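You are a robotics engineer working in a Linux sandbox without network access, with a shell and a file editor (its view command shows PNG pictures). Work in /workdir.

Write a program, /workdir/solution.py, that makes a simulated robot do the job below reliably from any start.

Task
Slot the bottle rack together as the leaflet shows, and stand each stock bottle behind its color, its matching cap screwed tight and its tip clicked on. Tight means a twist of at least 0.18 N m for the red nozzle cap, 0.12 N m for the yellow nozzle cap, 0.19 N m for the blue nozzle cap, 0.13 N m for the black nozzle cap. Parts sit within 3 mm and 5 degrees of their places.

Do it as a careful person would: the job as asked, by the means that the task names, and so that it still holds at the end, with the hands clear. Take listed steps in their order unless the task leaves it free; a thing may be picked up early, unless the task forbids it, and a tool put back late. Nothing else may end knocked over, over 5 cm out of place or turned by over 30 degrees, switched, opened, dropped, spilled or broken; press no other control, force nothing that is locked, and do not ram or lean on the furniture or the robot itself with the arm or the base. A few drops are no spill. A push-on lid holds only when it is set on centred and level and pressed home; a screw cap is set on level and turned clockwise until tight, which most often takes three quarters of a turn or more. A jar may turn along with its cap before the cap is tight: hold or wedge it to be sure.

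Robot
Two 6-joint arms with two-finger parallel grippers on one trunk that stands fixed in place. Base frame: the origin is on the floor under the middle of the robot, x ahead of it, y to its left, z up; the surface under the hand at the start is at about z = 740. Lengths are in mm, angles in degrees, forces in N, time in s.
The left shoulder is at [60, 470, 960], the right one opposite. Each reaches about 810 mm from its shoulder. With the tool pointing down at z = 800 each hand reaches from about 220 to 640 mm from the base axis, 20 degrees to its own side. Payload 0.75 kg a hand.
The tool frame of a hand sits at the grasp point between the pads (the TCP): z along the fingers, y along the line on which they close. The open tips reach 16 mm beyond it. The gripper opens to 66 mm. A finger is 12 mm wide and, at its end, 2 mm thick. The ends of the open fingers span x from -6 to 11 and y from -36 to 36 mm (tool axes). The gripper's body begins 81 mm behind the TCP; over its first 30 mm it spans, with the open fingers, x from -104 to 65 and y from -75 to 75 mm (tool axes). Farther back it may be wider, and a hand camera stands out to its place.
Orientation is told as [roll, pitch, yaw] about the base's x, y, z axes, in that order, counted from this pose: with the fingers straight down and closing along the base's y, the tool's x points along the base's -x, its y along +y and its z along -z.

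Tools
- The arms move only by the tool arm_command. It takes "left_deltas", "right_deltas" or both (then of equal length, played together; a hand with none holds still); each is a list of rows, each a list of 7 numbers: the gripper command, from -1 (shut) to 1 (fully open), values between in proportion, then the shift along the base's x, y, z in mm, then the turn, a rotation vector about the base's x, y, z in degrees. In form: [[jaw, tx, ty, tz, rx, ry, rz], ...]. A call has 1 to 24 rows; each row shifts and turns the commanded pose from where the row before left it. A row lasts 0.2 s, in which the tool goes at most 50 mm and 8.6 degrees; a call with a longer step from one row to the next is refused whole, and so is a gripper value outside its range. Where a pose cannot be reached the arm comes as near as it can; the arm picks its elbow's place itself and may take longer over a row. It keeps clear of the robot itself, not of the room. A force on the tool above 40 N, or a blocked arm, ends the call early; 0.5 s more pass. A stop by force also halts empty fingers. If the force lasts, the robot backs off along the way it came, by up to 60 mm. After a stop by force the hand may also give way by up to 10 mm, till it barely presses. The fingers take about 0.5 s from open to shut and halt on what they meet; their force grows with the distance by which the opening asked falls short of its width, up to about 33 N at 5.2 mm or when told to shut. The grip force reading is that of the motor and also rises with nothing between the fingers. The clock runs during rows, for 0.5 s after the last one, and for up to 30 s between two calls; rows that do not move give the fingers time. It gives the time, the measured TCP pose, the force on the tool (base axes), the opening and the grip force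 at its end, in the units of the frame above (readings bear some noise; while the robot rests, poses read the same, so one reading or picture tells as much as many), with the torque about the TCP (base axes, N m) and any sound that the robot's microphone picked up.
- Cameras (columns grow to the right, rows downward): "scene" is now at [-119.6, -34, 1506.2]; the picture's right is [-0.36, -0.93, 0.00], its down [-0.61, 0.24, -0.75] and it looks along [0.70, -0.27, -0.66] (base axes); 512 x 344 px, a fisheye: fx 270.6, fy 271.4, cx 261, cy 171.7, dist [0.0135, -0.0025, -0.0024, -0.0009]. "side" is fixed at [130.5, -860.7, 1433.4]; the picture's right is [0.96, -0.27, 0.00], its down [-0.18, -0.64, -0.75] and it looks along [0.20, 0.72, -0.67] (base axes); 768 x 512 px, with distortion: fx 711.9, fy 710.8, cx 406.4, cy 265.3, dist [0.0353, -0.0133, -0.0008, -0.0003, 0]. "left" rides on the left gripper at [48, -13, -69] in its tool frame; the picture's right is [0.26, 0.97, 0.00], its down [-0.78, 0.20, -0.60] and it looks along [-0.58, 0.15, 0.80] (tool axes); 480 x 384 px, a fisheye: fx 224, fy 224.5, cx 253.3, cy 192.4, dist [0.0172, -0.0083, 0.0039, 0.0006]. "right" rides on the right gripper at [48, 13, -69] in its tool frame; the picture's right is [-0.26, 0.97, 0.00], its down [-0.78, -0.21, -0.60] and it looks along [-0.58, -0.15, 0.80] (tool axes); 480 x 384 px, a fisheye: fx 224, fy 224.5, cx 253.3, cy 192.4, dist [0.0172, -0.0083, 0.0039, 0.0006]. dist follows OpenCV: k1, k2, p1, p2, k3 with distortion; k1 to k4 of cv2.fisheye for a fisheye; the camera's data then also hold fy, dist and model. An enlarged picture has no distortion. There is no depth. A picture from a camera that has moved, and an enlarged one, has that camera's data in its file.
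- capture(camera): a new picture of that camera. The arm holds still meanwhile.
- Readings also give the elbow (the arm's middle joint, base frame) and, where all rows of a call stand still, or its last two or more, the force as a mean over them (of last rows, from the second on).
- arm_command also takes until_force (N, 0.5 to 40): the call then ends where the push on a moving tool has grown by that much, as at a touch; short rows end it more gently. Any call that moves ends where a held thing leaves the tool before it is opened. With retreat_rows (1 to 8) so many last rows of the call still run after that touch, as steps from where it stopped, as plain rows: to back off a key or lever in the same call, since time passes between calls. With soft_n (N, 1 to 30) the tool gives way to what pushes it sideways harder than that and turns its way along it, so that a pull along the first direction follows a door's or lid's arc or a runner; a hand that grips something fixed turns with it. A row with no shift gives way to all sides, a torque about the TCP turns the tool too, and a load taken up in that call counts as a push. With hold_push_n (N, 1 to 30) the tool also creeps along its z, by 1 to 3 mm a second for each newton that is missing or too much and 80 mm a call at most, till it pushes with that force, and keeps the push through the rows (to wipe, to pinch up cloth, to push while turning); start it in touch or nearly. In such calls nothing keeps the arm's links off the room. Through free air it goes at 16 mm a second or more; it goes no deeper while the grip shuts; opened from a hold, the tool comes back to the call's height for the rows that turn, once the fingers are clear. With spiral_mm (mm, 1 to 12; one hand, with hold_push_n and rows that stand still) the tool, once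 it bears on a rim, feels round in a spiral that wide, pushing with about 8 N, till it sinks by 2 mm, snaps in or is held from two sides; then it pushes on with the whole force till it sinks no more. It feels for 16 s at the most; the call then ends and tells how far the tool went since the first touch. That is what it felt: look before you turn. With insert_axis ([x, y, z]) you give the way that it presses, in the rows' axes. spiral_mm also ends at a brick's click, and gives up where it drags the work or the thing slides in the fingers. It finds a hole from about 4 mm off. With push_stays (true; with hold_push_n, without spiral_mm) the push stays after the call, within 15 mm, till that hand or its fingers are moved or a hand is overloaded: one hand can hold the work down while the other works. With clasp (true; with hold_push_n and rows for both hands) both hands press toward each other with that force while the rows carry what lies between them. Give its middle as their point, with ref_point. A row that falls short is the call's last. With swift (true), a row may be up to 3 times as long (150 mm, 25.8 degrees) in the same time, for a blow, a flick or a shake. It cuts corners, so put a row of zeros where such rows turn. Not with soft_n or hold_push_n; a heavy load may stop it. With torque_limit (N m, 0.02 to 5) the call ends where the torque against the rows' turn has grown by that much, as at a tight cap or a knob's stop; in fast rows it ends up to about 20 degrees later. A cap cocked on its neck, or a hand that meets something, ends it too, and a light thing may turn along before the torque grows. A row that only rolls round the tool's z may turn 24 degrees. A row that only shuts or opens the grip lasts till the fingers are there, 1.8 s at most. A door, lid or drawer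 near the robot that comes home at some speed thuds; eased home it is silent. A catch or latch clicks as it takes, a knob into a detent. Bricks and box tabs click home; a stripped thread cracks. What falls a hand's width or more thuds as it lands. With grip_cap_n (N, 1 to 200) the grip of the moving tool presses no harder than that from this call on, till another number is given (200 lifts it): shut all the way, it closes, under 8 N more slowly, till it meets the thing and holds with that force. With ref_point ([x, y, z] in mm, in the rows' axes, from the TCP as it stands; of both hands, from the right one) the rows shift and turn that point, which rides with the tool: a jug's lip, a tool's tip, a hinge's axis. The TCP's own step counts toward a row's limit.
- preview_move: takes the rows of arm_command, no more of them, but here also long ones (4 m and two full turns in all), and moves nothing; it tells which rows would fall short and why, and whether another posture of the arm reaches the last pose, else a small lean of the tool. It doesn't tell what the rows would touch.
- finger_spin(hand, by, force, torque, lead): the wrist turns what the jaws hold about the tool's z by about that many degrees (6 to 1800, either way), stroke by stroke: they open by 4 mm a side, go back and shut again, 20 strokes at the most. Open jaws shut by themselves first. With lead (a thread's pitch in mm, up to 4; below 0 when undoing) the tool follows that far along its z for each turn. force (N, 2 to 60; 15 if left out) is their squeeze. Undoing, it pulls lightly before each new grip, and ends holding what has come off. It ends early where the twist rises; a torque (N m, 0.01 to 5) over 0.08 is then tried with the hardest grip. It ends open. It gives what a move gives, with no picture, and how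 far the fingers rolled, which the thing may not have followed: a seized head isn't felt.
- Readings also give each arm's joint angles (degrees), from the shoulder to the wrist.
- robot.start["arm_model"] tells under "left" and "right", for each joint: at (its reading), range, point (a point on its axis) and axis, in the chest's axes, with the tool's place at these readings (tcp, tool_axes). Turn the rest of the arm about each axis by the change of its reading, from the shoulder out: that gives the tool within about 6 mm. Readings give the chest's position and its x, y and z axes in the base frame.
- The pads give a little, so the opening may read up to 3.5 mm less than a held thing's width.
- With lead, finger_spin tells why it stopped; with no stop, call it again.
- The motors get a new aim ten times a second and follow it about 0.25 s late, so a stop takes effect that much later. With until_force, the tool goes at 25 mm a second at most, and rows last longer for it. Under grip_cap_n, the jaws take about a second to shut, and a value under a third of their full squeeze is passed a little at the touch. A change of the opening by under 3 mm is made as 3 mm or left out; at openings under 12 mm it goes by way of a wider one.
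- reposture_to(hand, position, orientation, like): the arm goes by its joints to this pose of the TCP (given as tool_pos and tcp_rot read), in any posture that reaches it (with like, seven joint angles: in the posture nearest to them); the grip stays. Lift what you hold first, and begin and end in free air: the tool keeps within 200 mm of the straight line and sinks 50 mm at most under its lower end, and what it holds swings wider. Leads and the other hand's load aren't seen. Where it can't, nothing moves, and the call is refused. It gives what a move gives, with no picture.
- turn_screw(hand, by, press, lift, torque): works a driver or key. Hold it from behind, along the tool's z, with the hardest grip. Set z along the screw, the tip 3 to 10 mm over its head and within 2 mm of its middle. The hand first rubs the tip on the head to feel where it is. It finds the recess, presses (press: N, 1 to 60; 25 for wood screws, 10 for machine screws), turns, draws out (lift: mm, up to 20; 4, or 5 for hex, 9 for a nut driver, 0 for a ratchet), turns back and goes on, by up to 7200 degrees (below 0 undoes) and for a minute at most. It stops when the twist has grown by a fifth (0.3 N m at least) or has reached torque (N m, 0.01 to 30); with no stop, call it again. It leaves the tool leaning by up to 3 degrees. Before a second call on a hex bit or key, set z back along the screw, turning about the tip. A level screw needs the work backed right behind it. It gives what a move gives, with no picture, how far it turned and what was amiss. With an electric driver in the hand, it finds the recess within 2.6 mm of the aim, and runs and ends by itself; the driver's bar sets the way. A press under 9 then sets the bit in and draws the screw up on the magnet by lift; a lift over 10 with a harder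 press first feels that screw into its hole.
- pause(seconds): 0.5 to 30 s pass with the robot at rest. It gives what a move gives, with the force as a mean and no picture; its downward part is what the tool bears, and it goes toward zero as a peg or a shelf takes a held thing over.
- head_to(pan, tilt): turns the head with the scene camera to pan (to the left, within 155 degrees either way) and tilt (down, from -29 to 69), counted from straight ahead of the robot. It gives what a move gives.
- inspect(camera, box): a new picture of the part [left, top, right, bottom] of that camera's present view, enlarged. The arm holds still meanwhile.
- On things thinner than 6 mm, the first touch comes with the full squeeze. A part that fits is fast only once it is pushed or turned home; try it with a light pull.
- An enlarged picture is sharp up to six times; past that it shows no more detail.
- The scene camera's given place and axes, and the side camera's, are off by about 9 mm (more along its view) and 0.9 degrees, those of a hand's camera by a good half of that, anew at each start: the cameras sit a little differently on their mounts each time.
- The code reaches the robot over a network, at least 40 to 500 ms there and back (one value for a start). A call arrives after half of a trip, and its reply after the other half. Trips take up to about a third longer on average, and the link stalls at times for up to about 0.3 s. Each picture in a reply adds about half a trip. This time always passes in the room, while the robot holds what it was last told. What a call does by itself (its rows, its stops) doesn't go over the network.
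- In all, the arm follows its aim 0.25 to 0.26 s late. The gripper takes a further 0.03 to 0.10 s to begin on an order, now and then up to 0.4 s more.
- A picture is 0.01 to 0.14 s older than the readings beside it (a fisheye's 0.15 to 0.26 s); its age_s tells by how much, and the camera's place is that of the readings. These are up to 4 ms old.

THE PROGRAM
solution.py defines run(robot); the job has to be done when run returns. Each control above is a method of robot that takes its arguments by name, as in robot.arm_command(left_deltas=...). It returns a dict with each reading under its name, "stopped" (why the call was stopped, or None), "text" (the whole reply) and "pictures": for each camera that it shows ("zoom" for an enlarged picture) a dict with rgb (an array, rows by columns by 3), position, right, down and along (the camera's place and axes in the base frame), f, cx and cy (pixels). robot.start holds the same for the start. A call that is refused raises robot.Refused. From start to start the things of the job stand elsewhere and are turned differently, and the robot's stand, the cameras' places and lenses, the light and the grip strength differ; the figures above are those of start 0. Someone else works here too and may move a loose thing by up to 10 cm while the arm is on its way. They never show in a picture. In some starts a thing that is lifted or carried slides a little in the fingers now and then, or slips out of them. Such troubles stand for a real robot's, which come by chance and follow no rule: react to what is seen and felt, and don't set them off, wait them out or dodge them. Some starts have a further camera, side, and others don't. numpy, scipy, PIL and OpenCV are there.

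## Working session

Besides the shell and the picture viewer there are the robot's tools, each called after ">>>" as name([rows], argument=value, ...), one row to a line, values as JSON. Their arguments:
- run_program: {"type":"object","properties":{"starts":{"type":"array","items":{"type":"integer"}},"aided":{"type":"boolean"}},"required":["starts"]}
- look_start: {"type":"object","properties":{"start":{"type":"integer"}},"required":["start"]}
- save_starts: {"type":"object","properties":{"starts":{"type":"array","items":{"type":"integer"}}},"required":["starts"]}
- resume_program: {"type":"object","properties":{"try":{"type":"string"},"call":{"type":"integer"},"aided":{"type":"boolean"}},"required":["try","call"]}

Start 0 reads:
clock: 0.0
left_tool_pos: [351.5, 22.9, 977.7]
left_tcp_rot: [1.1, 0.8, -0.2]
left_force: [-0.8, 0.5, 0.3]
left_ft_torque: [0.03, -0.03, -0.04]
left_opening: 65.9
left_grip_force: 0.1
left_joint angles: [56.9, 40.3, 0.0, 44.4, 0.1, 96.6, 56.6]
left_elbow: [191.0, 269.0, 1150.1]
right_tool_pos: [342.4, -341.2, 1061.3]
right_tcp_rot: [-0.4, 1.0, 0.2]
right_force: [-0.5, -0.5, 0.0]
right_ft_torque: [0.0, -0.02, 0.02]
right_opening: 65.9
right_grip_force: 0.1
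right_joint angles: [24.5, -8.5, 0.0, 99.4, 0.0, 90.3, 24.3]
right_elbow: [73.0, -464.1, 1266.1]
chest position: [-0.1, -0.0, 959.9]
chest axes: [[1.0, 0.0, 0.0], [0.0, 1.0, 0.0], [0.0, 0.0, 1.0]]
head pan, tilt: [-21.3, 41.1]
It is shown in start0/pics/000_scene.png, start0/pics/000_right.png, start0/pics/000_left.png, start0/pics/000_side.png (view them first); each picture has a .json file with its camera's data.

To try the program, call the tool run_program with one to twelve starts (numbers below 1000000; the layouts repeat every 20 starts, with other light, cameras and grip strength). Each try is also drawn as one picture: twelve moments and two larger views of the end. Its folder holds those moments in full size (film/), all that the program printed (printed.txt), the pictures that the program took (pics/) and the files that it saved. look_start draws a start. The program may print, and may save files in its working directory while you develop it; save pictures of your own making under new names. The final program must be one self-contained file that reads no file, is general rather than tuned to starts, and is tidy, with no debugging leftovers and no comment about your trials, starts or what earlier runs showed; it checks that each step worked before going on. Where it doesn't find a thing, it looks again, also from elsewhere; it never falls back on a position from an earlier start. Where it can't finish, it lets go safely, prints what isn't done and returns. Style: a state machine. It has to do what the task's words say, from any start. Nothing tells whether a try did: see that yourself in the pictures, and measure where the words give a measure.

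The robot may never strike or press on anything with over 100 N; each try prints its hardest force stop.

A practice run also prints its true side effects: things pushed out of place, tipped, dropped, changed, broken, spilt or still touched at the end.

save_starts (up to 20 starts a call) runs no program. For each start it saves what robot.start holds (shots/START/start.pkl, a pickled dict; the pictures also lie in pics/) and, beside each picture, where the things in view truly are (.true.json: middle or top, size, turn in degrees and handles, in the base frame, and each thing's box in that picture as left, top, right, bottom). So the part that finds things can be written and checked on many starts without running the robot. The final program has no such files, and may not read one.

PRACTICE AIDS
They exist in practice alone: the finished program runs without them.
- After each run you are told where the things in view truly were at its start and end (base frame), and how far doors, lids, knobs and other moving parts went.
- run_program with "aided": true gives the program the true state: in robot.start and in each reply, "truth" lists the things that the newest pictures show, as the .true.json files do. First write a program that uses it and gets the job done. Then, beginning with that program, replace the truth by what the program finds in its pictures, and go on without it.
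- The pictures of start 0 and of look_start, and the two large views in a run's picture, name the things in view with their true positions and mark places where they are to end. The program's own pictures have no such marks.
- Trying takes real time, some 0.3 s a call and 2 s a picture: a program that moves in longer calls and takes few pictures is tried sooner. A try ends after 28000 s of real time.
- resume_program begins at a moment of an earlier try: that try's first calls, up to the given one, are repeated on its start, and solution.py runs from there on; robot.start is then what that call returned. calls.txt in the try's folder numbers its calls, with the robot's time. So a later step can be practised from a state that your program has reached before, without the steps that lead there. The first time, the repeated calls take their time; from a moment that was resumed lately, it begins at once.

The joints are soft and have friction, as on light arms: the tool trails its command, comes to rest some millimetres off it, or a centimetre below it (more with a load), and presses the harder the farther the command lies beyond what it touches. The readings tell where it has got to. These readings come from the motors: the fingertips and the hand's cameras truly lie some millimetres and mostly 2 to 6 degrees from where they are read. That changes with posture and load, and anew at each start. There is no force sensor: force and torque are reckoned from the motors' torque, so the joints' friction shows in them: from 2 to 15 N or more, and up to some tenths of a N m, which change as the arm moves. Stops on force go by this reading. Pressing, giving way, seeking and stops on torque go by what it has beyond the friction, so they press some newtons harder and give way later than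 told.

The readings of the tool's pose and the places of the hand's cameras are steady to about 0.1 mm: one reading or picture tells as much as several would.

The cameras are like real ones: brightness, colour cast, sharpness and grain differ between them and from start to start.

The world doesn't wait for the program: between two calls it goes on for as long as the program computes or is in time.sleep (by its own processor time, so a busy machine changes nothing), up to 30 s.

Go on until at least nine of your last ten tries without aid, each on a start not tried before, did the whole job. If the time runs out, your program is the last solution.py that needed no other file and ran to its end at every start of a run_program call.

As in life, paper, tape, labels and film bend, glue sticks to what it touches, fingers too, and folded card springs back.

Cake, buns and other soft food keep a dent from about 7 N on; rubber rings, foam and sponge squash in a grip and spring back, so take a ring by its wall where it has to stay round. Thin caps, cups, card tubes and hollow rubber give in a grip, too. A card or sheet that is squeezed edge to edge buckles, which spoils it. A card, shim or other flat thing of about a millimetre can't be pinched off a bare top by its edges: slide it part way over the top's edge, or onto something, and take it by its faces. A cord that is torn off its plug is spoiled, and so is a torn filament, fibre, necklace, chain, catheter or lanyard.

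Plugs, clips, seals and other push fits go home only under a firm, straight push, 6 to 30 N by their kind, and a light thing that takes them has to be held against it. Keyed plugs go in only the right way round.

```bash
cd /workdir; ls -laR . | head -100; nproc; free -g; python3 -c "import cv2, numpy, scipy; print(cv2.__version__, numpy.__version__, scipy.__version__)"; python3 --version
```

```text
.:
total 16
drwxr-xr-x  4 agent agent 4096 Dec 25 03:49 .
drwxr-xr-x 22 root  root  4096 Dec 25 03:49 ..
drwxr-xr-x  2 agent agent 4096 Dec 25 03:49 pics
drwxr-xr-x  3 agent agent 4096 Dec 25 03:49 start0

./pics:
total 8
drwxr-xr-x 2 agent agent 4096 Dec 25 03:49 .
drwxr-xr-x 4 agent agent 4096 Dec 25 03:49 ..

./start0:
total 12
drwxr-xr-x 3 agent agent 4096 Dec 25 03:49 .
drwxr-xr-x 4 agent agent 4096 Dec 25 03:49 ..
drwxr-xr-x 2 agent agent 4096 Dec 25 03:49 pics

./start0/pics:
total 1444
drwxr-xr-x 2 agent agent   4096 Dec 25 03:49 .
drwxr-xr-x 3 agent agent   4096 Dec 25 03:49 ..
-rw-r--r-- 1 agent agent    270 Jan  1  1970 000_left.json
-rw-r--r-- 1 agent agent 296328 Jan  1  1970 000_left.png
-rw-r--r-- 1 agent agent    274 Jan  1  1970 000_right.json
-rw-r--r-- 1 agent agent 303438 Jan  1  1970 000_right.png
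-rw-r--r-- 1 agent agent    275 Jan  1  1970 000_scene.json
-rw-r--r-- 1 agent agent 269346 Jan  1  1970 000_scene.png
-rw-r--r-- 1 agent agent    277 Jan  1  1970 000_side.json
-rw-r--r-- 1 agent agent 574219 Jan  1  1970 000_side.png
2
               total        used        free      shared  buff/cache   available
Mem:               3           0           3           0           0           3
Swap:              0           0           0
4.12.0 2.3.5 1.16.1
Python 3.13.15
```

View /workdir/start0/pics/000_scene.png

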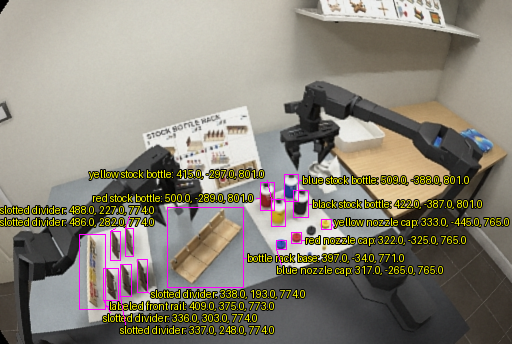

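View /workdir/start0/pics/000_right.png

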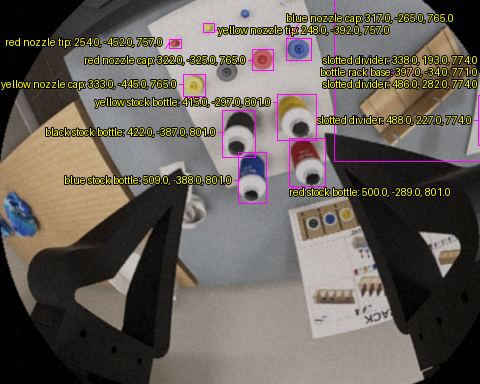

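View /workdir/start0/pics/000_left.png

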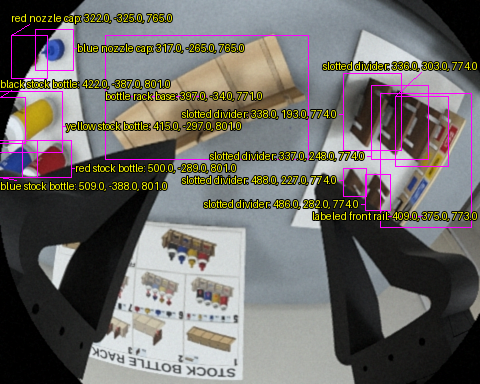

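View /workdir/start0/pics/000_side.png

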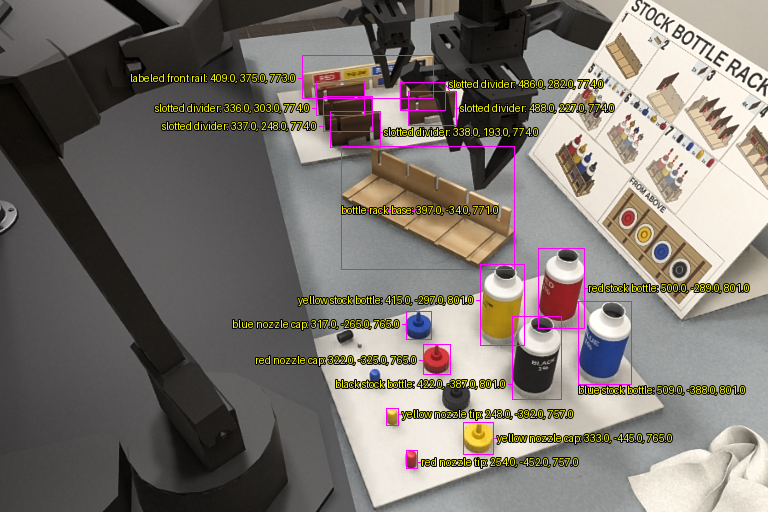

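>>> save_starts(starts=[0,1,2,3,4,5,6,7,8,9,10,11,12,13,14,15,16,17,18,19])

```text
shots/0: start.pkl, pics/000_scene.true.json, pics/000_right.true.json, pics/000_left.true.json, pics/000_side.true.json
shots/1: start.pkl, pics/000_scene.true.json, pics/000_right.true.json, pics/000_left.true.json, pics/000_side.true.json
shots/2: start.pkl, pics/000_scene.true.json, pics/000_right.true.json, pics/000_left.true.json, pics/000_side.true.json
shots/3: start.pkl, pics/000_scene.true.json, pics/000_right.true.json, pics/000_left.true.json, pics/000_side.true.json
shots/4: start.pkl, pics/000_scene.true.json, pics/000_right.true.json, pics/000_left.true.json, pics/000_side.true.json
shots/5: start.pkl, pics/000_scene.true.json, pics/000_right.true.json, pics/000_left.true.json, pics/000_side.true.json
shots/6: start.pkl, pics/000_scene.true.json, pics/000_right.true.json, pics/000_left.true.json, pics/000_side.true.json
shots/7: start.pkl, pics/000_scene.true.json, pics/000_right.true.json, pics/000_left.true.json, pics/000_side.true.json
shots/8: start.pkl, pics/000_scene.true.json, pics/000_right.true.json, pics/000_left.true.json, pics/000_side.true.json
shots/9: start.pkl, pics/000_scene.true.json, pics/000_right.true.json, pics/000_left.true.json, pics/000_side.true.json
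shots/10: start.pkl, pics/000_scene.true.json, pics/000_right.true.json, pics/000_left.true.json, pics/000_side.true.json
shots/11: start.pkl, pics/000_scene.true.json, pics/000_right.true.json, pics/000_left.true.json, pics/000_side.true.json
shots/12: start.pkl, pics/000_scene.true.json, pics/000_right.true.json, pics/000_left.true.json, pics/000_side.true.json
shots/13: start.pkl, pics/000_scene.true.json, pics/000_right.true.json, pics/000_left.true.json, pics/000_side.true.json
shots/14: start.pkl, pics/000_scene.true.json, pics/000_right.true.json, pics/000_left.true.json, pics/000_side.true.json
shots/15: start.pkl, pics/000_scene.true.json, pics/000_right.true.json, pics/000_left.true.json, pics/000_side.true.json
shots/16: start.pkl, pics/000_scene.true.json, pics/000_right.true.json, pics/000_left.true.json, pics/000_side.true.json
shots/17: start.pkl, pics/000_scene.true.json, pics/000_right.true.json, pics/000_left.true.json, pics/000_side.true.json
shots/18: start.pkl, pics/000_scene.true.json, pics/000_right.true.json, pics/000_left.true.json, pics/000_side.true.json
shots/19: start.pkl, pics/000_scene.true.json, pics/000_right.true.json, pics/000_left.true.json, pics/000_side.true.json
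```

```bash
cd /workdir; cat start0/pics/*.json; ls -R shots | head -50
```

```text
{"position": [305.0, 9.5, 1047.7], "right": [-0.2513, 0.9677, 0.0221], "down": [0.7849, 0.1904, 0.5896], "along": [0.5663, 0.1656, -0.8073], "f": 224.0, "cx": 253.3, "cy": 192.4, "fy": 224.5, "dist": [0.0172, -0.0083, 0.0039, 0.0006], "model": "fisheye", "age_s": 0.208}{"position": [296.6, -329.0, 1131.7], "right": [0.2527, 0.9675, -0.0122], "down": [0.7872, -0.1982, 0.584], "along": [0.5626, -0.1572, -0.8117], "f": 224.0, "cx": 253.3, "cy": 192.4, "fy": 224.5, "dist": [0.0172, -0.0083, 0.0039, 0.0006], "model": "fisheye", "age_s": 0.204}{"position": [-119.6, -34.0, 1506.2], "right": [-0.3629, -0.9318, 0.0], "down": [-0.613, 0.2387, -0.7532], "along": [0.7018, -0.2733, -0.6578], "f": 270.6, "cx": 261.0, "cy": 171.7, "fy": 271.4, "dist": [0.0135, -0.0025, -0.0024, -0.0009], "model": "fisheye", "age_s": 0.184}{"position": [130.5, -860.7, 1433.4], "right": [0.9633, -0.2685, 0.0], "down": [-0.1788, -0.6418, -0.7458], "along": [0.2002, 0.7184, -0.6662], "f": 711.9, "cx": 406.4, "cy": 265.3, "fy": 710.8, "dist": [0.0353, -0.0133, -0.0008, -0.0003, 0], "model": "radial", "age_s": 0.098}shots:
0
1
10
11
12
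13
14
15
16
17
18
19
2
3
4
5
6
7
8
9

shots/0:
pics
start.pkl

shots/0/pics:
000_left.json
000_left.png
000_left.true.json
000_right.json
000_right.png
000_right.true.json
000_scene.json
000_scene.png
000_scene.true.json
000_side.json
000_side.png
000_side.true.json

shots/1:
pics
start.pkl

shots/1/pics:
000_left.json
000_left.png
000_left.true.json
000_right.json
000_right.png
```

```bash
cd /workdir; cat shots/0/pics/000_side.true.json; echo; python3 -c "
import pickle
d=pickle.load(open('shots/0/start.pkl','rb'))
for k,v in d.items():
    if k=='pictures':
        for c,p in v.items(): print(c,{a:(b if a!='rgb' else b.shape) for a,b in p.items()})
    else: print(k,repr(v))
"
```

```text
{"time_s": 0.0, "things": [{"name": "bottle rack base", "centre": [397.0, -34.0, 771.0], "size": [264.0, 96.0, 62.0], "yaw": -54.0, "tilt": 0, "foot_top_z": [740.0, 802.0], "box": [341, 146, 514, 269]}, {"name": "labeled front rail", "centre": [409.0, 375.0, 773.0], "size": [264.0, 6.0, 50.0], "yaw": 1.0, "tilt": 0, "foot_top_z": [748.0, 798.0], "box": [302, 55, 433, 98]}, {"name": "slotted divider", "centre": [336.0, 303.0, 774.0], "size": [6.0, 88.0, 53.0], "yaw": -89.0, "tilt": 0, "foot_top_z": [748.0, 801.0], "box": [316, 81, 364, 115]}, {"name": "slotted divider", "centre": [337.0, 248.0, 774.0], "size": [6.0, 88.0, 53.0], "yaw": -89.0, "tilt": 0, "foot_top_z": [748.0, 801.0], "box": [323, 96, 372, 131]}, {"name": "slotted divider", "centre": [338.0, 193.0, 774.0], "size": [6.0, 88.0, 53.0], "yaw": -89.0, "tilt": 0, "foot_top_z": [748.0, 801.0], "box": [330, 111, 380, 147]}, {"name": "slotted divider", "centre": [486.0, 282.0, 774.0], "size": [6.0, 88.0, 53.0], "yaw": -89.0, "tilt": 0, "foot_top_z": [748.0, 801.0], "box": [400, 82, 445, 110]}, {"name": "slotted divider", "centre":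 [488.0, 227.0, 774.0], "size": [6.0, 88.0, 53.0], "yaw": -89.0, "tilt": 0, "foot_top_z": [748.0, 801.0], "box": [408, 91, 456, 125]}, {"name": "red stock bottle", "centre": [500.0, -289.0, 801.0], "size": [47.0, 47.0, 106.0], "yaw": -85.0, "tilt": 0, "foot_top_z": [748.0, 854.0], "box": [538, 248, 584, 328]}, {"name": "yellow stock bottle", "centre": [415.0, -297.0, 801.0], "size": [47.0, 47.0, 106.0], "yaw": -85.0, "tilt": 0, "foot_top_z": [748.0, 854.0], "box": [480, 264, 524, 345]}, {"name": "blue stock bottle", "centre": [509.0, -388.0, 801.0], "size": [47.0, 47.0, 106.0], "yaw": -85.0, "tilt": 0, "foot_top_z": [748.0, 854.0], "box": [578, 301, 631, 384]}, {"name": "black stock bottle", "centre": [422.0, -387.0, 801.0], "size": [47.0, 47.0, 106.0], "yaw": 175.0, "tilt": 0, "foot_top_z": [748.0, 854.0], "box": [512, 316, 561, 399]}, {"name": "red nozzle cap", "centre": [322.0, -325.0, 765.0], "size": [33.0, 33.0, 34.0], "yaw": -85.0, "tilt": 0, "foot_top_z": [748.0, 782.0], "box": [423, 344, 450, 374]}, {"name": "red nozzle tip", "centre": [254.0, -452.0, 757.0], "size": [13.0, 13.0, 19.0], "yaw": -85.0, "tilt": 0, "foot_top_z": [748.0, 767.0], "box": [406, 450, 417, 468]}, {"name": "yellow nozzle cap", "centre": [333.0, -445.0, 765.0], "size": [33.0, 33.0, 34.0], "yaw": -85.0, "tilt": 0, "foot_top_z": [748.0, 782.0], "box": [463, 422, 493, 454]}, {"name": "yellow nozzle tip", "centre": [248.0, -392.0, 757.0], "size": [13.0, 13.0, 19.0], "yaw": -85.0, "tilt": 0, "foot_top_z": [748.0, 767.0], "box": [386, 408, 398, 425]}, {"name": "blue nozzle cap", "centre": [317.0, -265.0, 765.0], "size": [33.0, 33.0, 34.0], "yaw": -85.0, "tilt": 0, "foot_top_z": [748.0, 782.0], "box": [406, 311, 431, 339]}]}
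stopped None
text 'clock: 0.0\nleft_tool_pos: [351.5, 22.9, 977.7]\nleft_tcp_rot: [1.1, 0.8, -0.2]\nleft_force: [-0.8, 0.5, 0.3]\nleft_ft_torque: [0.03, -0.03, -0.04]\nleft_opening: 65.9\nleft_grip_force: 0.1\nleft_joint angles: [56.9, 40.3, 0.0, 44.4, 0.1, 96.6, 56.6]\nleft_elbow: [191.0, 269.0, 1150.1]\nright_tool_pos: [342.4, -341.2, 1061.3]\nright_tcp_rot: [-0.4, 1.0, 0.2]\nright_force: [-0.5, -0.5, 0.0]\nright_ft_torque: [0.0, -0.02, 0.02]\nright_opening: 65.9\nright_grip_force: 0.1\nright_joint angles: [24.5, -8.5, 0.0, 99.4, 0.0, 90.3, 24.3]\nright_elbow: [73.0, -464.1, 1266.1]\nchest position: [-0.1, -0.0, 959.9]\nchest axes: [[1.0, 0.0, 0.0], [0.0, 1.0, 0.0], [0.0, 0.0, 1.0]]\nhead pan, tilt: [-21.3, 41.1]'
clock 0.0
left_tool_pos [351.5, 22.9, 977.7]
left_tcp_rot [1.1, 0.8, -0.2]
left_force [-0.8, 0.5, 0.3]
left_ft_torque [0.03, -0.03, -0.04]
left_opening 65.9
left_grip_force 0.1
left_joint angles [56.9, 40.3, 0.0, 44.4, 0.1, 96.6, 56.6]
left_elbow [191.0, 269.0, 1150.1]
right_tool_pos [342.4, -341.2, 1061.3]
right_tcp_rot [-0.4, 1.0, 0.2]
right_force [-0.5, -0.5, 0.0]
right_ft_torque [0.0, -0.02, 0.02]
right_opening 65.9
right_grip_force 0.1
right_joint angles [24.5, -8.5, 0.0, 99.4, 0.0, 90.3, 24.3]
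right_elbow [73.0, -464.1, 1266.1]
chest position [-0.1, -0.0, 959.9]
chest axes [[1.0, 0.0, 0.0], [0.0, 1.0, 0.0], [0.0, 0.0, 1.0]]
head pan, tilt [-21.3, 41.1]
scene {'position': array([-119.6,  -34. , 1506.2]), 'right': array([-0.3629, -0.9318,  0.    ]), 'down': array([-0.613 ,  0.2387, -0.7532]), 'along': array([ 0.7018, -0.2733, -0.6578]), 'f': 270.6, 'cx': 261.0, 'cy': 171.7, 'fy': 271.4, 'dist': array([ 0.0135, -0.0025, -0.0024, -0.0009]), 'model': 'fisheye', 'age_s': 0.184, 'rgb': (344, 512, 3)}
right {'position': array([ 296.6, -329. , 1131.7]), 'right': array([ 0.2527,  0.9675, -0.0122]), 'down': array([ 0.7872, -0.1982,  0.584 ]), 'along': array([ 0.5626, -0.1572, -0.8117]), 'f': 224.0, 'cx': 253.3, 'cy': 192.4, 'fy': 224.5, 'dist': array([ 0.0172, -0.0083,  0.0039,  0.0006]), 'model': 'fisheye', 'age_s': 0.204, 'rgb': (384, 480, 3)}
left {'position': array([ 305. ,    9.5, 1047.7]), 'right': array([-0.2513,  0.9677,  0.0221]), 'down': array([0.7849, 0.1904, 0.5896]), 'along': array([ 0.5663,  0.1656, -0.8073]), 'f': 224.0, 'cx': 253.3, 'cy': 192.4, 'fy': 224.5, 'dist': array([ 0.0172, -0.0083,  0.0039,  0.0006]), 'model': 'fisheye', 'age_s': 0.208, 'rgb': (384, 480, 3)}
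side {'position': array([ 130.5, -860.7, 1433.4]), 'right': array([ 0.9633, -0.2685,  0.    ]), 'down': array([-0.1788, -0.6418, -0.7458]), 'along': array([ 0.2002,  0.7184, -0.6662]), 'f': 711.9, 'cx': 406.4, 'cy': 265.3, 'fy': 710.8, 'dist': array([ 0.0353, -0.0133, -0.0008, -0.0003,  0.    ]), 'model': 'radial', 'age_s': 0.098, 'rgb': (512, 768, 3)}
arm_model {'left': {'at': [56.88, 40.34, 0.0, 44.43, 0.07, 96.62, 56.61], 'range': [[-175.0, 175.0], [-104.0, 70.0], [0.0, 0.0], [2.0, 178.0], [-175.0, 175.0], [-105.0, 126.0], [-175.0, 175.0]], 'point': [[60.0, 470.0, -48.1], [60.0, 470.0, 0.0], [60.0, 470.0, 0.0], [190.9, 269.3, 190.1], [299.7, 102.5, 208.4], [354.2, 19.1, 217.5], [352.7, 21.2, 112.8]], 'axis': [[0.0, 0.0, -1.0], [0.8375, 0.5464, 0.0], [0.0, 0.0, 0.0], [0.8375, 0.5464, 0.0], [-0.5441, 0.834, -0.0912], [0.8376, 0.5463, -0.0012], [0.0142, -0.0196, 0.9997]], 'slides': [False, False, False, False, False, False, False], 'tcp': [351.4, 23.0, 17.8], 'tool_axes': [[-0.9999, 0.0039, 0.0135], [0.0042, 0.9998, 0.0195], [-0.0134, 0.0196, -0.9997]]}, 'right': {'at': [24.52, -8.54, 0.0, 99.36, 0.04, 90.33, 24.27], 'range': [[-175.0, 175.0], [-104.0, 70.0], [0.0, 0.0], [2.0, 178.0], [-175.0, 175.0], [-105.0, 126.0], [-175.0, 175.0]], 'point': [[60.0, -470.0, -48.0], [60.0, -470.0, 0.0], [60.0, -470.0, 0.0], [73.0, -464.1, 305.5], [255.0, -381.1, 302.7], [346.0, -339.6, 301.2], [344.0, -340.4, 196.5]], 'axis': [[0.0, 0.0, 1.0], [-0.415, 0.9098, 0.0], [0.0, 0.0, 0.0], [-0.415, 0.9098, 0.0], [0.9097, 0.415, -0.0142], [-0.415, 0.9098, 0.0007], [-0.0185, -0.0076, -0.9998]], 'slides': [False, False, False, False, False, False, False], 'tcp': [342.3, -341.1, 101.5], 'tool_axes': [[-0.9998, -0.0035, 0.0177], [-0.0037, 1.0, -0.0076], [-0.0177, -0.0076, -0.9998]]}}
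```

View /workdir/shots/0/pics/000_side.png

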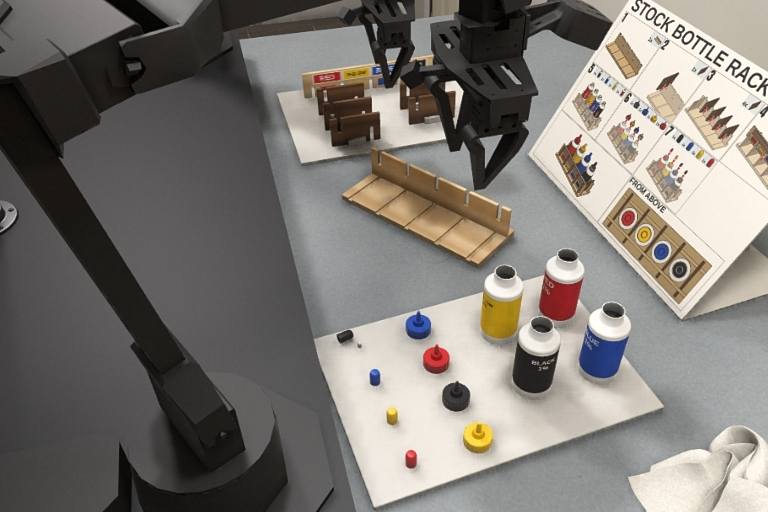

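```bash
cd /workdir; mkdir -p tmp; cat > tmp/sheet.py <<'E'
import sys,cv2,numpy as np
def sheet(paths,out,cols,scale=1.0,labels=None):
    ims=[cv2.imread(p) if isinstance(p,str) else p for p in paths]
    h=max(i.shape[0] for i in ims if i is not None);w=max(i.shape[1] for i in ims if i is not None)
    rows=(len(ims)+cols-1)//cols
    S=np.zeros((rows*h,cols*w,3),np.uint8)
    for k,i in enumerate(ims):
        if i is None: continue
        r,c=divmod(k,cols);S[r*h:r*h+i.shape[0],c*w:c*w+i.shape[1]]=i
        cv2.putText(S,str(labels[k]) if labels else str(k),(c*w+5,r*h+20),0,0.6,(0,255,0),2)
    if scale!=1: S=cv2.resize(S,None,fx=scale,fy=scale,interpolation=cv2.INTER_AREA if scale<1 else cv2.INTER_CUBIC)
    cv2.imwrite(out,S)
if __name__=='__main__':
    sheet(sys.argv[4:],sys.argv[1],int(sys.argv[2]),float(sys.argv[3]),[p.split('/')[-1][:14] for p in sys.argv[4:]])
E
python3 -c "
import sys;sys.path.insert(0,'tmp')
from sheet import *
sheet([f'shots/{i}/pics/000_side.png' for i in range(1,7)],'tmp/s1.png',2,1,list(range(1,7)))
sheet([f'shots/{i}/pics/000_scene.png' for i in range(0,12)],'tmp/s2.png',3,1,list(range(0,12)))
"
python3 - <<'E'
import json,glob
for i in range(20):
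    T={}
    for f in glob.glob(f'/workdir/shots/{i}/pics/*.true.json'):
        for t in json.load(open(f))['things']:
            T[(t['name'],tuple(t['centre']))]=t
    print('---',i)
    for k in sorted(T):
        t=T[k]; print('  ',t['name'],t['centre'],t['size'],t['yaw'],t['tilt'],t['foot_top_z']) if i<3 else None
    if i>=3: print([(k[0][:9]+k[0][-4:],[int(x) for x in k[1]],int(T[k]['yaw']),T[k]['tilt']) for k in sorted(T) if 'base' in k[0] or 'rail' in k[0] or T[k]['tilt']], len(T))
E
```

```text
--- 0
   black stock bottle [422.0, -387.0, 801.0] [47.0, 47.0, 106.0] 175.0 0 [748.0, 854.0]
   blue nozzle cap [317.0, -265.0, 765.0] [33.0, 33.0, 34.0] -85.0 0 [748.0, 782.0]
   blue stock bottle [509.0, -388.0, 801.0] [47.0, 47.0, 106.0] -85.0 0 [748.0, 854.0]
   bottle rack base [397.0, -34.0, 771.0] [264.0, 96.0, 62.0] -54.0 0 [740.0, 802.0]
   labeled front rail [409.0, 375.0, 773.0] [264.0, 6.0, 50.0] 1.0 0 [748.0, 798.0]
   red nozzle cap [322.0, -325.0, 765.0] [33.0, 33.0, 34.0] -85.0 0 [748.0, 782.0]
   red nozzle tip [254.0, -452.0, 757.0] [13.0, 13.0, 19.0] -85.0 0 [748.0, 767.0]
   red stock bottle [500.0, -289.0, 801.0] [47.0, 47.0, 106.0] -85.0 0 [748.0, 854.0]
   slotted divider [336.0, 303.0, 774.0] [6.0, 88.0, 53.0] -89.0 0 [748.0, 801.0]
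   slotted divider [337.0, 248.0, 774.0] [6.0, 88.0, 53.0] -89.0 0 [748.0, 801.0]
   slotted divider [338.0, 193.0, 774.0] [6.0, 88.0, 53.0] -89.0 0 [748.0, 801.0]
   slotted divider [486.0, 282.0, 774.0] [6.0, 88.0, 53.0] -89.0 0 [748.0, 801.0]
   slotted divider [488.0, 227.0, 774.0] [6.0, 88.0, 53.0] -89.0 0 [748.0, 801.0]
   yellow nozzle cap [333.0, -445.0, 765.0] [33.0, 33.0, 34.0] -85.0 0 [748.0, 782.0]
   yellow nozzle tip [248.0, -392.0, 757.0] [13.0, 13.0, 19.0] -85.0 0 [748.0, 767.0]
   yellow stock bottle [415.0, -297.0, 801.0] [47.0, 47.0, 106.0] -85.0 0 [748.0, 854.0]
--- 1
   black stock bottle [477.0, -307.0, 801.0] [47.0, 47.0, 106.0] -119.0 0 [748.0, 854.0]
   blue nozzle cap [383.0, -166.0, 765.0] [33.0, 33.0, 34.0] -86.0 0 [748.0, 782.0]
   blue stock bottle [572.0, -293.0, 801.0] [47.0, 47.0, 106.0] -86.0 0 [748.0, 854.0]
   bottle rack base [468.0, 47.0, 771.0] [264.0, 96.0, 62.0] 89.0 0 [740.0, 802.0]
   labeled front rail [453.0, 477.0, 773.0] [264.0, 6.0, 50.0] -11.0 0 [748.0, 798.0]
   red nozzle cap [394.0, -219.0, 765.0] [33.0, 33.0, 34.0] -69.0 0 [748.0, 782.0]
   red nozzle tip [316.0, -351.0, 757.0] [13.0, 13.0, 19.0] -86.0 0 [748.0, 767.0]
   red stock bottle [565.0, -193.0, 801.0] [47.0, 47.0, 106.0] -86.0 0 [748.0, 854.0]
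   slotted divider [346.0, 313.0, 774.0] [6.0, 88.0, 53.0] -101.0 0 [748.0, 801.0]
   slotted divider [357.0, 368.0, 774.0] [6.0, 88.0, 53.0] -101.0 0 [748.0, 801.0]
   slotted divider [367.0, 422.0, 774.0] [6.0, 88.0, 53.0] -101.0 0 [748.0, 801.0]
   slotted divider [499.0, 315.0, 774.0] [6.0, 88.0, 53.0] -101.0 0 [748.0, 801.0]
   slotted divider [509.0, 369.0, 774.0] [6.0, 88.0, 53.0] -101.0 0 [748.0, 801.0]
   yellow nozzle cap [396.0, -345.0, 765.0] [33.0, 33.0, 34.0] -86.0 0 [748.0, 782.0]
   yellow nozzle tip [312.0, -291.0, 757.0] [13.0, 13.0, 19.0] -86.0 0 [748.0, 767.0]
   yellow stock bottle [481.0, -199.0, 801.0] [47.0, 47.0, 106.0] -86.0 0 [748.0, 854.0]
--- 2
   black stock bottle [526.0, -232.0, 801.0] [47.0, 47.0, 106.0] -84.0 0 [748.0, 854.0]
   blue nozzle cap [416.0, -104.0, 765.0] [33.0, 33.0, 34.0] -84.0 0 [748.0, 782.0]
   blue stock bottle [610.0, -223.0, 801.0] [47.0, 47.0, 106.0] -84.0 0 [748.0, 854.0]
   bottle rack base [442.0, 159.0, 771.0] [264.0, 96.0, 62.0] -20.0 0 [740.0, 802.0]
   labeled front rail [498.0, 564.0, 773.0] [264.0, 6.0, 50.0] 5.0 0 [748.0, 798.0]
   red nozzle cap [422.0, -163.0, 765.0] [33.0, 33.0, 34.0] -84.0 0 [748.0, 782.0]
   red nozzle tip [353.0, -306.0, 754.0] [13.0, 13.0, 19.0] -78.0 90 [748.0, 761.0]
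   red stock bottle [599.0, -123.0, 801.0] [47.0, 47.0, 106.0] -84.0 0 [748.0, 854.0]
   slotted divider [429.0, 488.0, 774.0] [6.0, 88.0, 53.0] -85.0 0 [748.0, 801.0]
   slotted divider [434.0, 433.0, 774.0] [6.0, 88.0, 53.0] -85.0 0 [748.0, 801.0]
   slotted divider [439.0, 379.0, 774.0] [6.0, 88.0, 53.0] -85.0 0 [748.0, 801.0]
   slotted divider [581.0, 476.0, 774.0] [6.0, 88.0, 53.0] -85.0 0 [748.0, 801.0]
   slotted divider [586.0, 422.0, 774.0] [6.0, 88.0, 53.0] -85.0 0 [748.0, 801.0]
   yellow nozzle cap [436.0, -282.0, 765.0] [33.0, 33.0, 34.0] -84.0 0 [748.0, 782.0]
   yellow nozzle tip [349.0, -232.0, 757.0] [13.0, 13.0, 19.0] -84.0 0 [748.0, 767.0]
   yellow stock bottle [514.0, -133.0, 801.0] [47.0, 47.0, 106.0] -84.0 0 [748.0, 854.0]
--- 3
[('bottle rabase', [333, 15, 771], -142, 0), ('labeled frail', [381, 473, 773], -5, 0), ('red nozzl tip', [242, -408, 754], -166, 89)] 16
--- 4
[('bottle rabase', [518, 90, 771], 152, 0), ('labeled frail', [578, 542, 773], 3, 0)] 16
--- 5
[('bottle rabase', [472, 172, 771], 50, 0), ('labeled frail', [487, 568, 773], 2, 0), ('yellow no tip', [323, -193, 754], 80, 90)] 16
--- 6
[('bottle rabase', [372, 121, 771], 81, 0), ('labeled frail', [451, 528, 773], -1, 0)] 16
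--- 7
[('bottle rabase', [393, 174, 771], 62, 0), ('labeled frail', [443, 595, 773], 0, 0)] 16
--- 8
[('bottle rabase', [518, 30, 771], -115, 0), ('labeled frail', [468, 425, 773], 5, 0)] 16
--- 9
[('bottle rabase', [381, 169, 771], 145, 0), ('labeled frail', [388, 586, 773], 6, 0)] 16
--- 10
[('bottle rabase', [439, 71, 771], 65, 0), ('labeled frail', [431, 537, 773], 4, 0), ('red nozzl tip', [317, -366, 754], -93, 90), ('yellow no tip', [318, -272, 754], 119, 90)] 16
--- 11
[('bottle rabase', [434, 42, 771], 132, 0), ('labeled frail', [361, 494, 773], 5, 0)] 16
--- 12
[('bottle rabase', [456, 69, 771], -118, 0), ('labeled frail', [436, 495, 773], 0, 0)] 16
--- 13
[('bottle rabase', [344, -10, 771], 37, 0), ('labeled frail', [375, 411, 773], -2, 0)] 16
--- 14
[('bottle rabase', [371, 277, 771], 3, 0), ('labeled frail', [412, 617, 773], -7, 0)] 16
--- 15
[('bottle rabase', [339, 203, 771], 144, 0), ('labeled frail', [359, 586, 773], 5, 0)] 16
--- 16
[('bottle rabase', [425, 158, 771], -141, 0), ('labeled frail', [421, 511, 773], 0, 0), ('red nozzl tip', [331, -244, 754], 40, 90)] 16
--- 17
[('bottle rabase', [450, 40, 771], 83, 0), ('labeled frail', [491, 428, 773], 1, 0)] 16
--- 18
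[('bottle rabase', [470, 65, 771], 82, 0), ('labeled frail', [451, 461, 773], 2, 0), ('red nozzl tip', [324, -384, 754], -135, 90)] 16
--- 19
[('bottle rabase', [478, 159, 771], -73, 0), ('labeled frail', [428, 566, 773], 5, 0), ('yellow no tip', [291, -235, 754], 87, 90)] 16
```

View /workdir/tmp/s1.png

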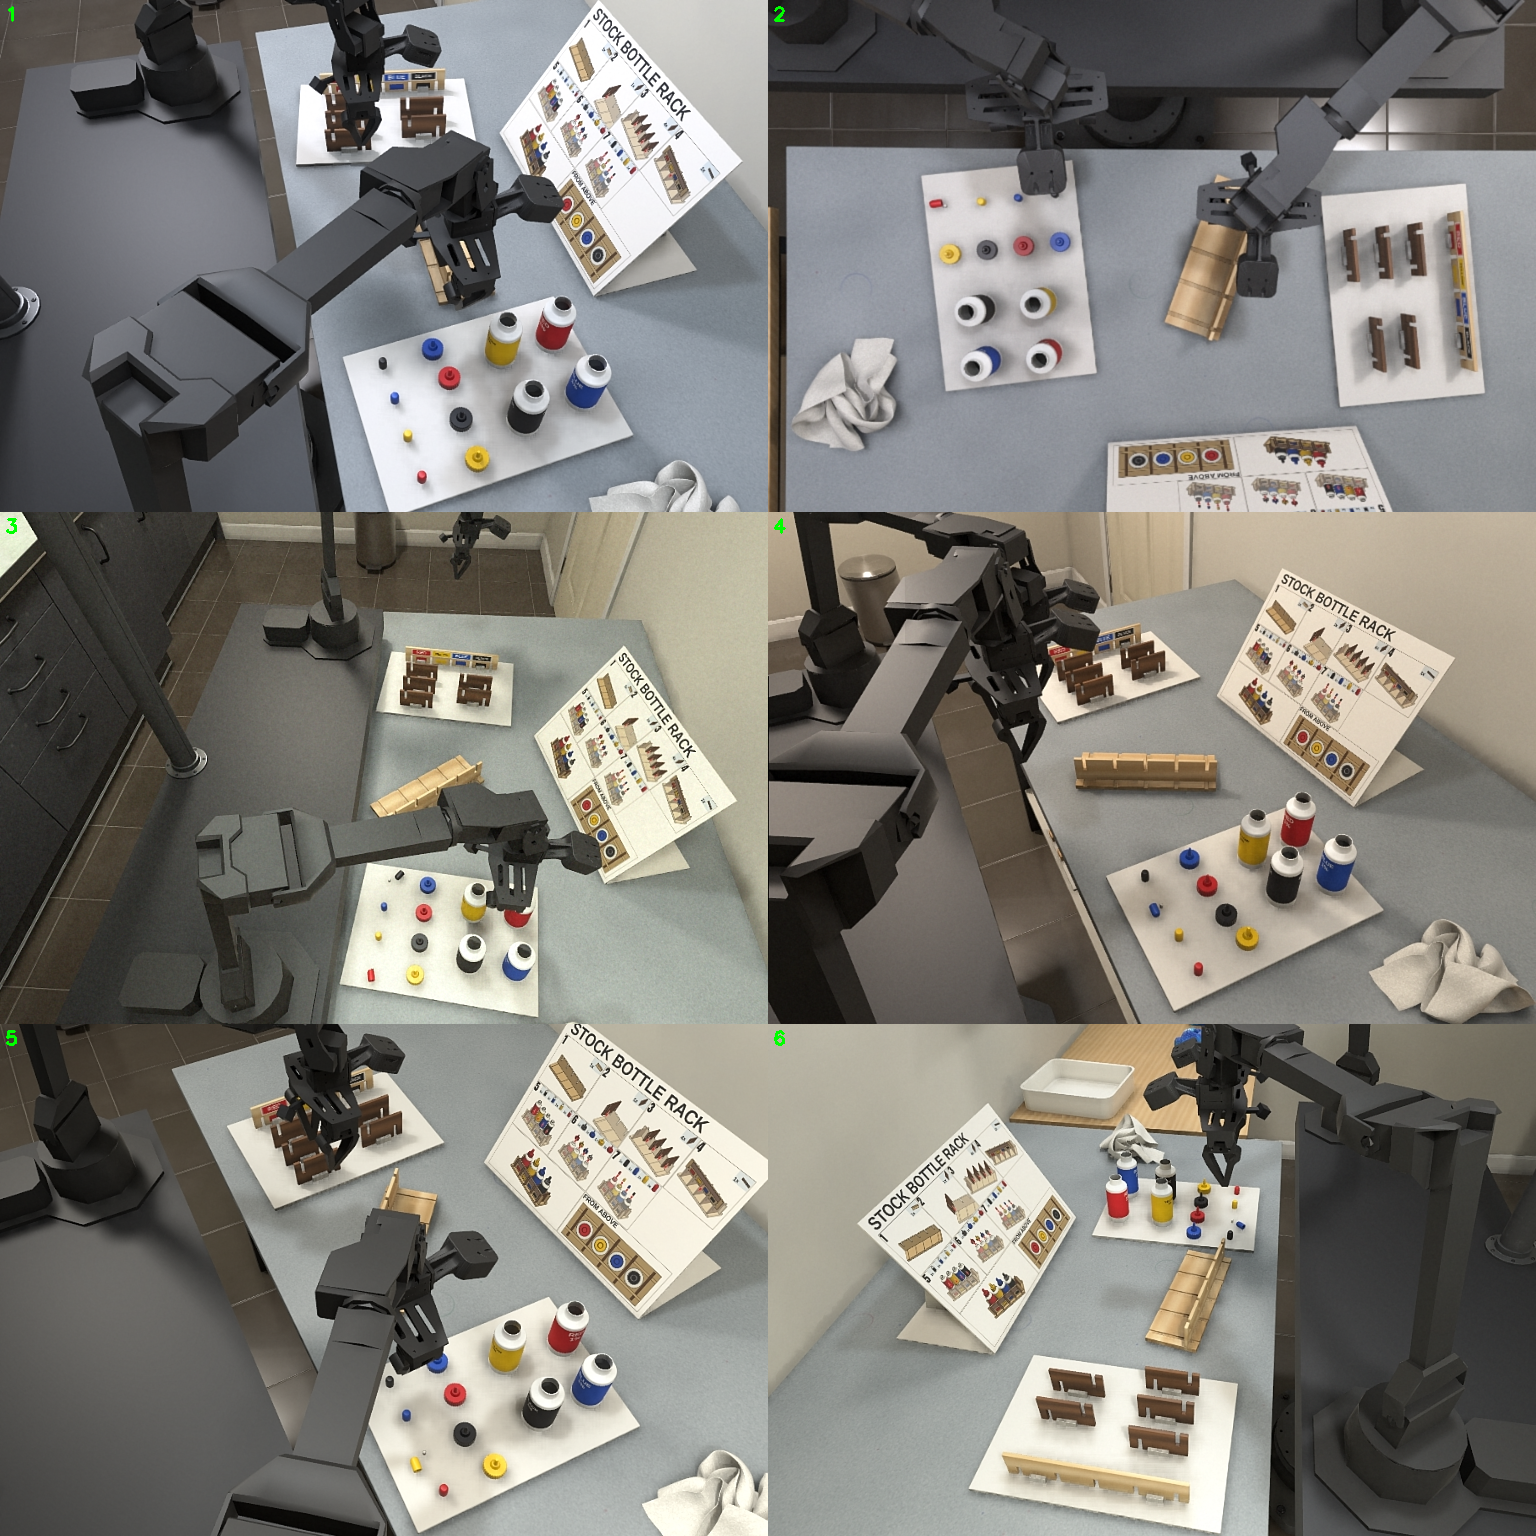

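View /workdir/tmp/s2.png

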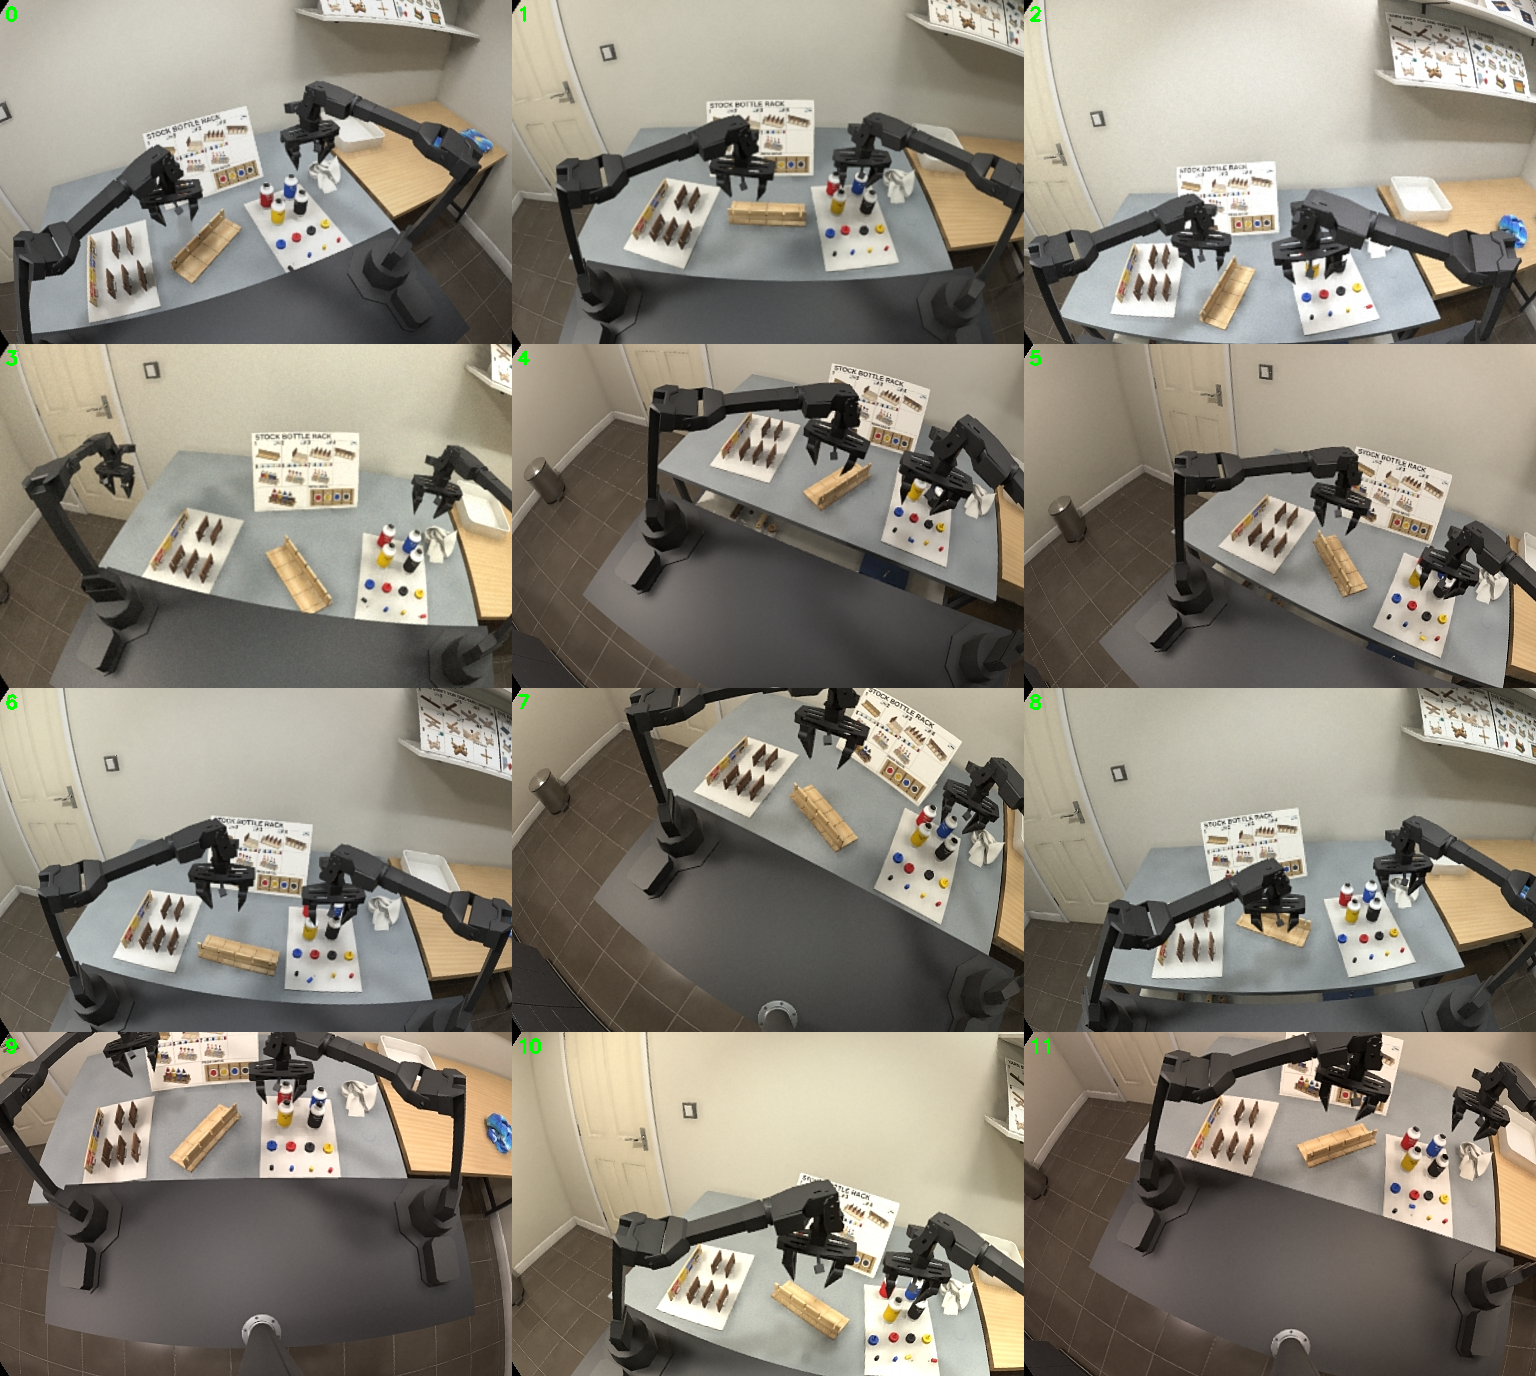

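```bash
cd /workdir; cat > solution.py <<'E'
def run(robot):
    def z(cam, box):
        r = robot.inspect(camera=cam, box=box)
        p = r['pictures']['zoom']
        print({k: (v if k != 'rgb' else v.shape) for k, v in p.items()}, r['clock'], list(r.keys()))
        return r
    r = z('side', [850-768, 585, 1080-768, 845][:1] + [70, 320, 340])
    print(r['text'])
    z('side', [85, 70, 245, 230])
    z('side', [110, 160, 290, 320])
    z('side', [200, 320, 480, 500])
    z('side', [250, 330, 450, 440])
    z('side', [220, 410, 440, 500])
    z('side', [360, 200, 480, 340])
    z('side', [320, 130, 500, 230])
    z('side', [410, 160, 500, 230])
E
```

```text
(no output)
```

>>> run_program(starts=[6], aided=true)

```text
start 6: the program crashed; ended at 0 s after 1 calls; force stops 0; side effects: none; picture: runs/002_start6/film.png
truly, at the start (base frame, mm): bottle rack base middle [372.0, 121.0, 771.0], turned 81.0 degrees; labeled front rail middle [451.0, 528.0, 773.0], turned -1.0 degrees; slotted divider middle [374.0, 459.0, 774.0], turned -91.0 degrees; slotted divider middle [373.0, 404.0, 774.0], turned -91.0 degrees; slotted divider middle [372.0, 349.0, 774.0], turned -91.0 degrees; slotted divider middle [524.0, 432.0, 774.0], turned -91.0 degrees; slotted divider middle [523.0, 377.0, 774.0], turned -91.0 degrees; red stock bottle middle [574.0, -116.0, 801.0], turned -90.0 degrees; yellow stock bottle middle [472.0, -115.0, 801.0], turned -120.0 degrees; blue stock bottle middle [574.0, -216.0, 801.0], turned -90.0 degrees; black stock bottle middle [478.0, -196.0, 801.0], turned 8.0 degrees; red nozzle cap middle [394.0, -135.0, 765.0], turned -90.0 degrees; red nozzle tip middle [314.0, -254.0, 757.0], turned -90.0 degrees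; yellow nozzle cap middle [394.0, -255.0, 765.0], turned -90.0 degrees; yellow nozzle tip middle [314.0, -194.0, 757.0], turned -90.0 degrees; blue nozzle cap middle [395.0, -75.0, 765.0], turned -90.0 degrees
truly, at the end (base frame, mm): bottle rack base middle [372.0, 121.0, 771.0], turned 81.0 degrees; labeled front rail middle [451.0, 528.0, 773.0], turned -1.0 degrees; slotted divider middle [374.0, 459.0, 774.0], turned -91.0 degrees; slotted divider middle [373.0, 404.0, 774.0], turned -91.0 degrees; slotted divider middle [372.0, 349.0, 774.0], turned -91.0 degrees; slotted divider middle [524.0, 432.0, 774.0], turned -91.0 degrees; slotted divider middle [523.0, 377.0, 774.0], turned -91.0 degrees; red stock bottle middle [574.0, -116.0, 801.0], turned -90.0 degrees; yellow stock bottle middle [472.0, -115.0, 801.0], turned -120.0 degrees; blue stock bottle middle [574.0, -216.0, 801.0], turned -90.0 degrees; black stock bottle middle [478.0, -196.0, 801.0], turned 8.0 degrees; red nozzle cap middle [394.0, -135.0, 765.0], turned -90.0 degrees; red nozzle tip middle [314.0, -254.0, 757.0], turned -90.0 degrees; yellow nozzle cap middle [394.0, -255.0, 765.0], turned -90.0 degrees; yellow nozzle tip middle [314.0, -194.0, 757.0], turned -90.0 degrees; blue nozzle cap middle [395.0, -75.0, 765.0], turned -90.0 degrees
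Traceback (most recent call last):
  File "solution.py", line 7, in run
    r = z('side', [850-768, 585, 1080-768, 845][:1] + [70, 320, 340])
  File "solution.py", line 5, in z
    print({k: (v if k != 'rgb' else v.shape) for k, v in p.items()}, r['clock'], list(r.keys()))
                                                                     ~^^^^^^^^^
KeyError: 'clock'
```

```bash
cd /workdir; sed -i "s/, r\['clock'\], list/, list/" solution.py; sed -i "s/\[850-768, 585, 1080-768, 845\]\[:1\] + \[70, 320, 340\]/[82, 70, 320, 340]/" solution.py; ls -R runs
```

```text
runs:
002_start6

runs/002_start6:
calls.txt
film
film.png
pics
printed.txt
solution.py

runs/002_start6/film:
00_0s.png
01_0s.png
02_0s.png
03_0s.png
04_0s.png
05_0s.png
06_0s.png
07_0s.png
08_0s.png
09_0s.png
10_0s.png
11_0s.png

runs/002_start6/pics:
000_left.json
000_left.png
000_right.json
000_right.png
000_scene.json
000_scene.png
000_side.json
000_side.png
001_zoom.json
001_zoom.png
```

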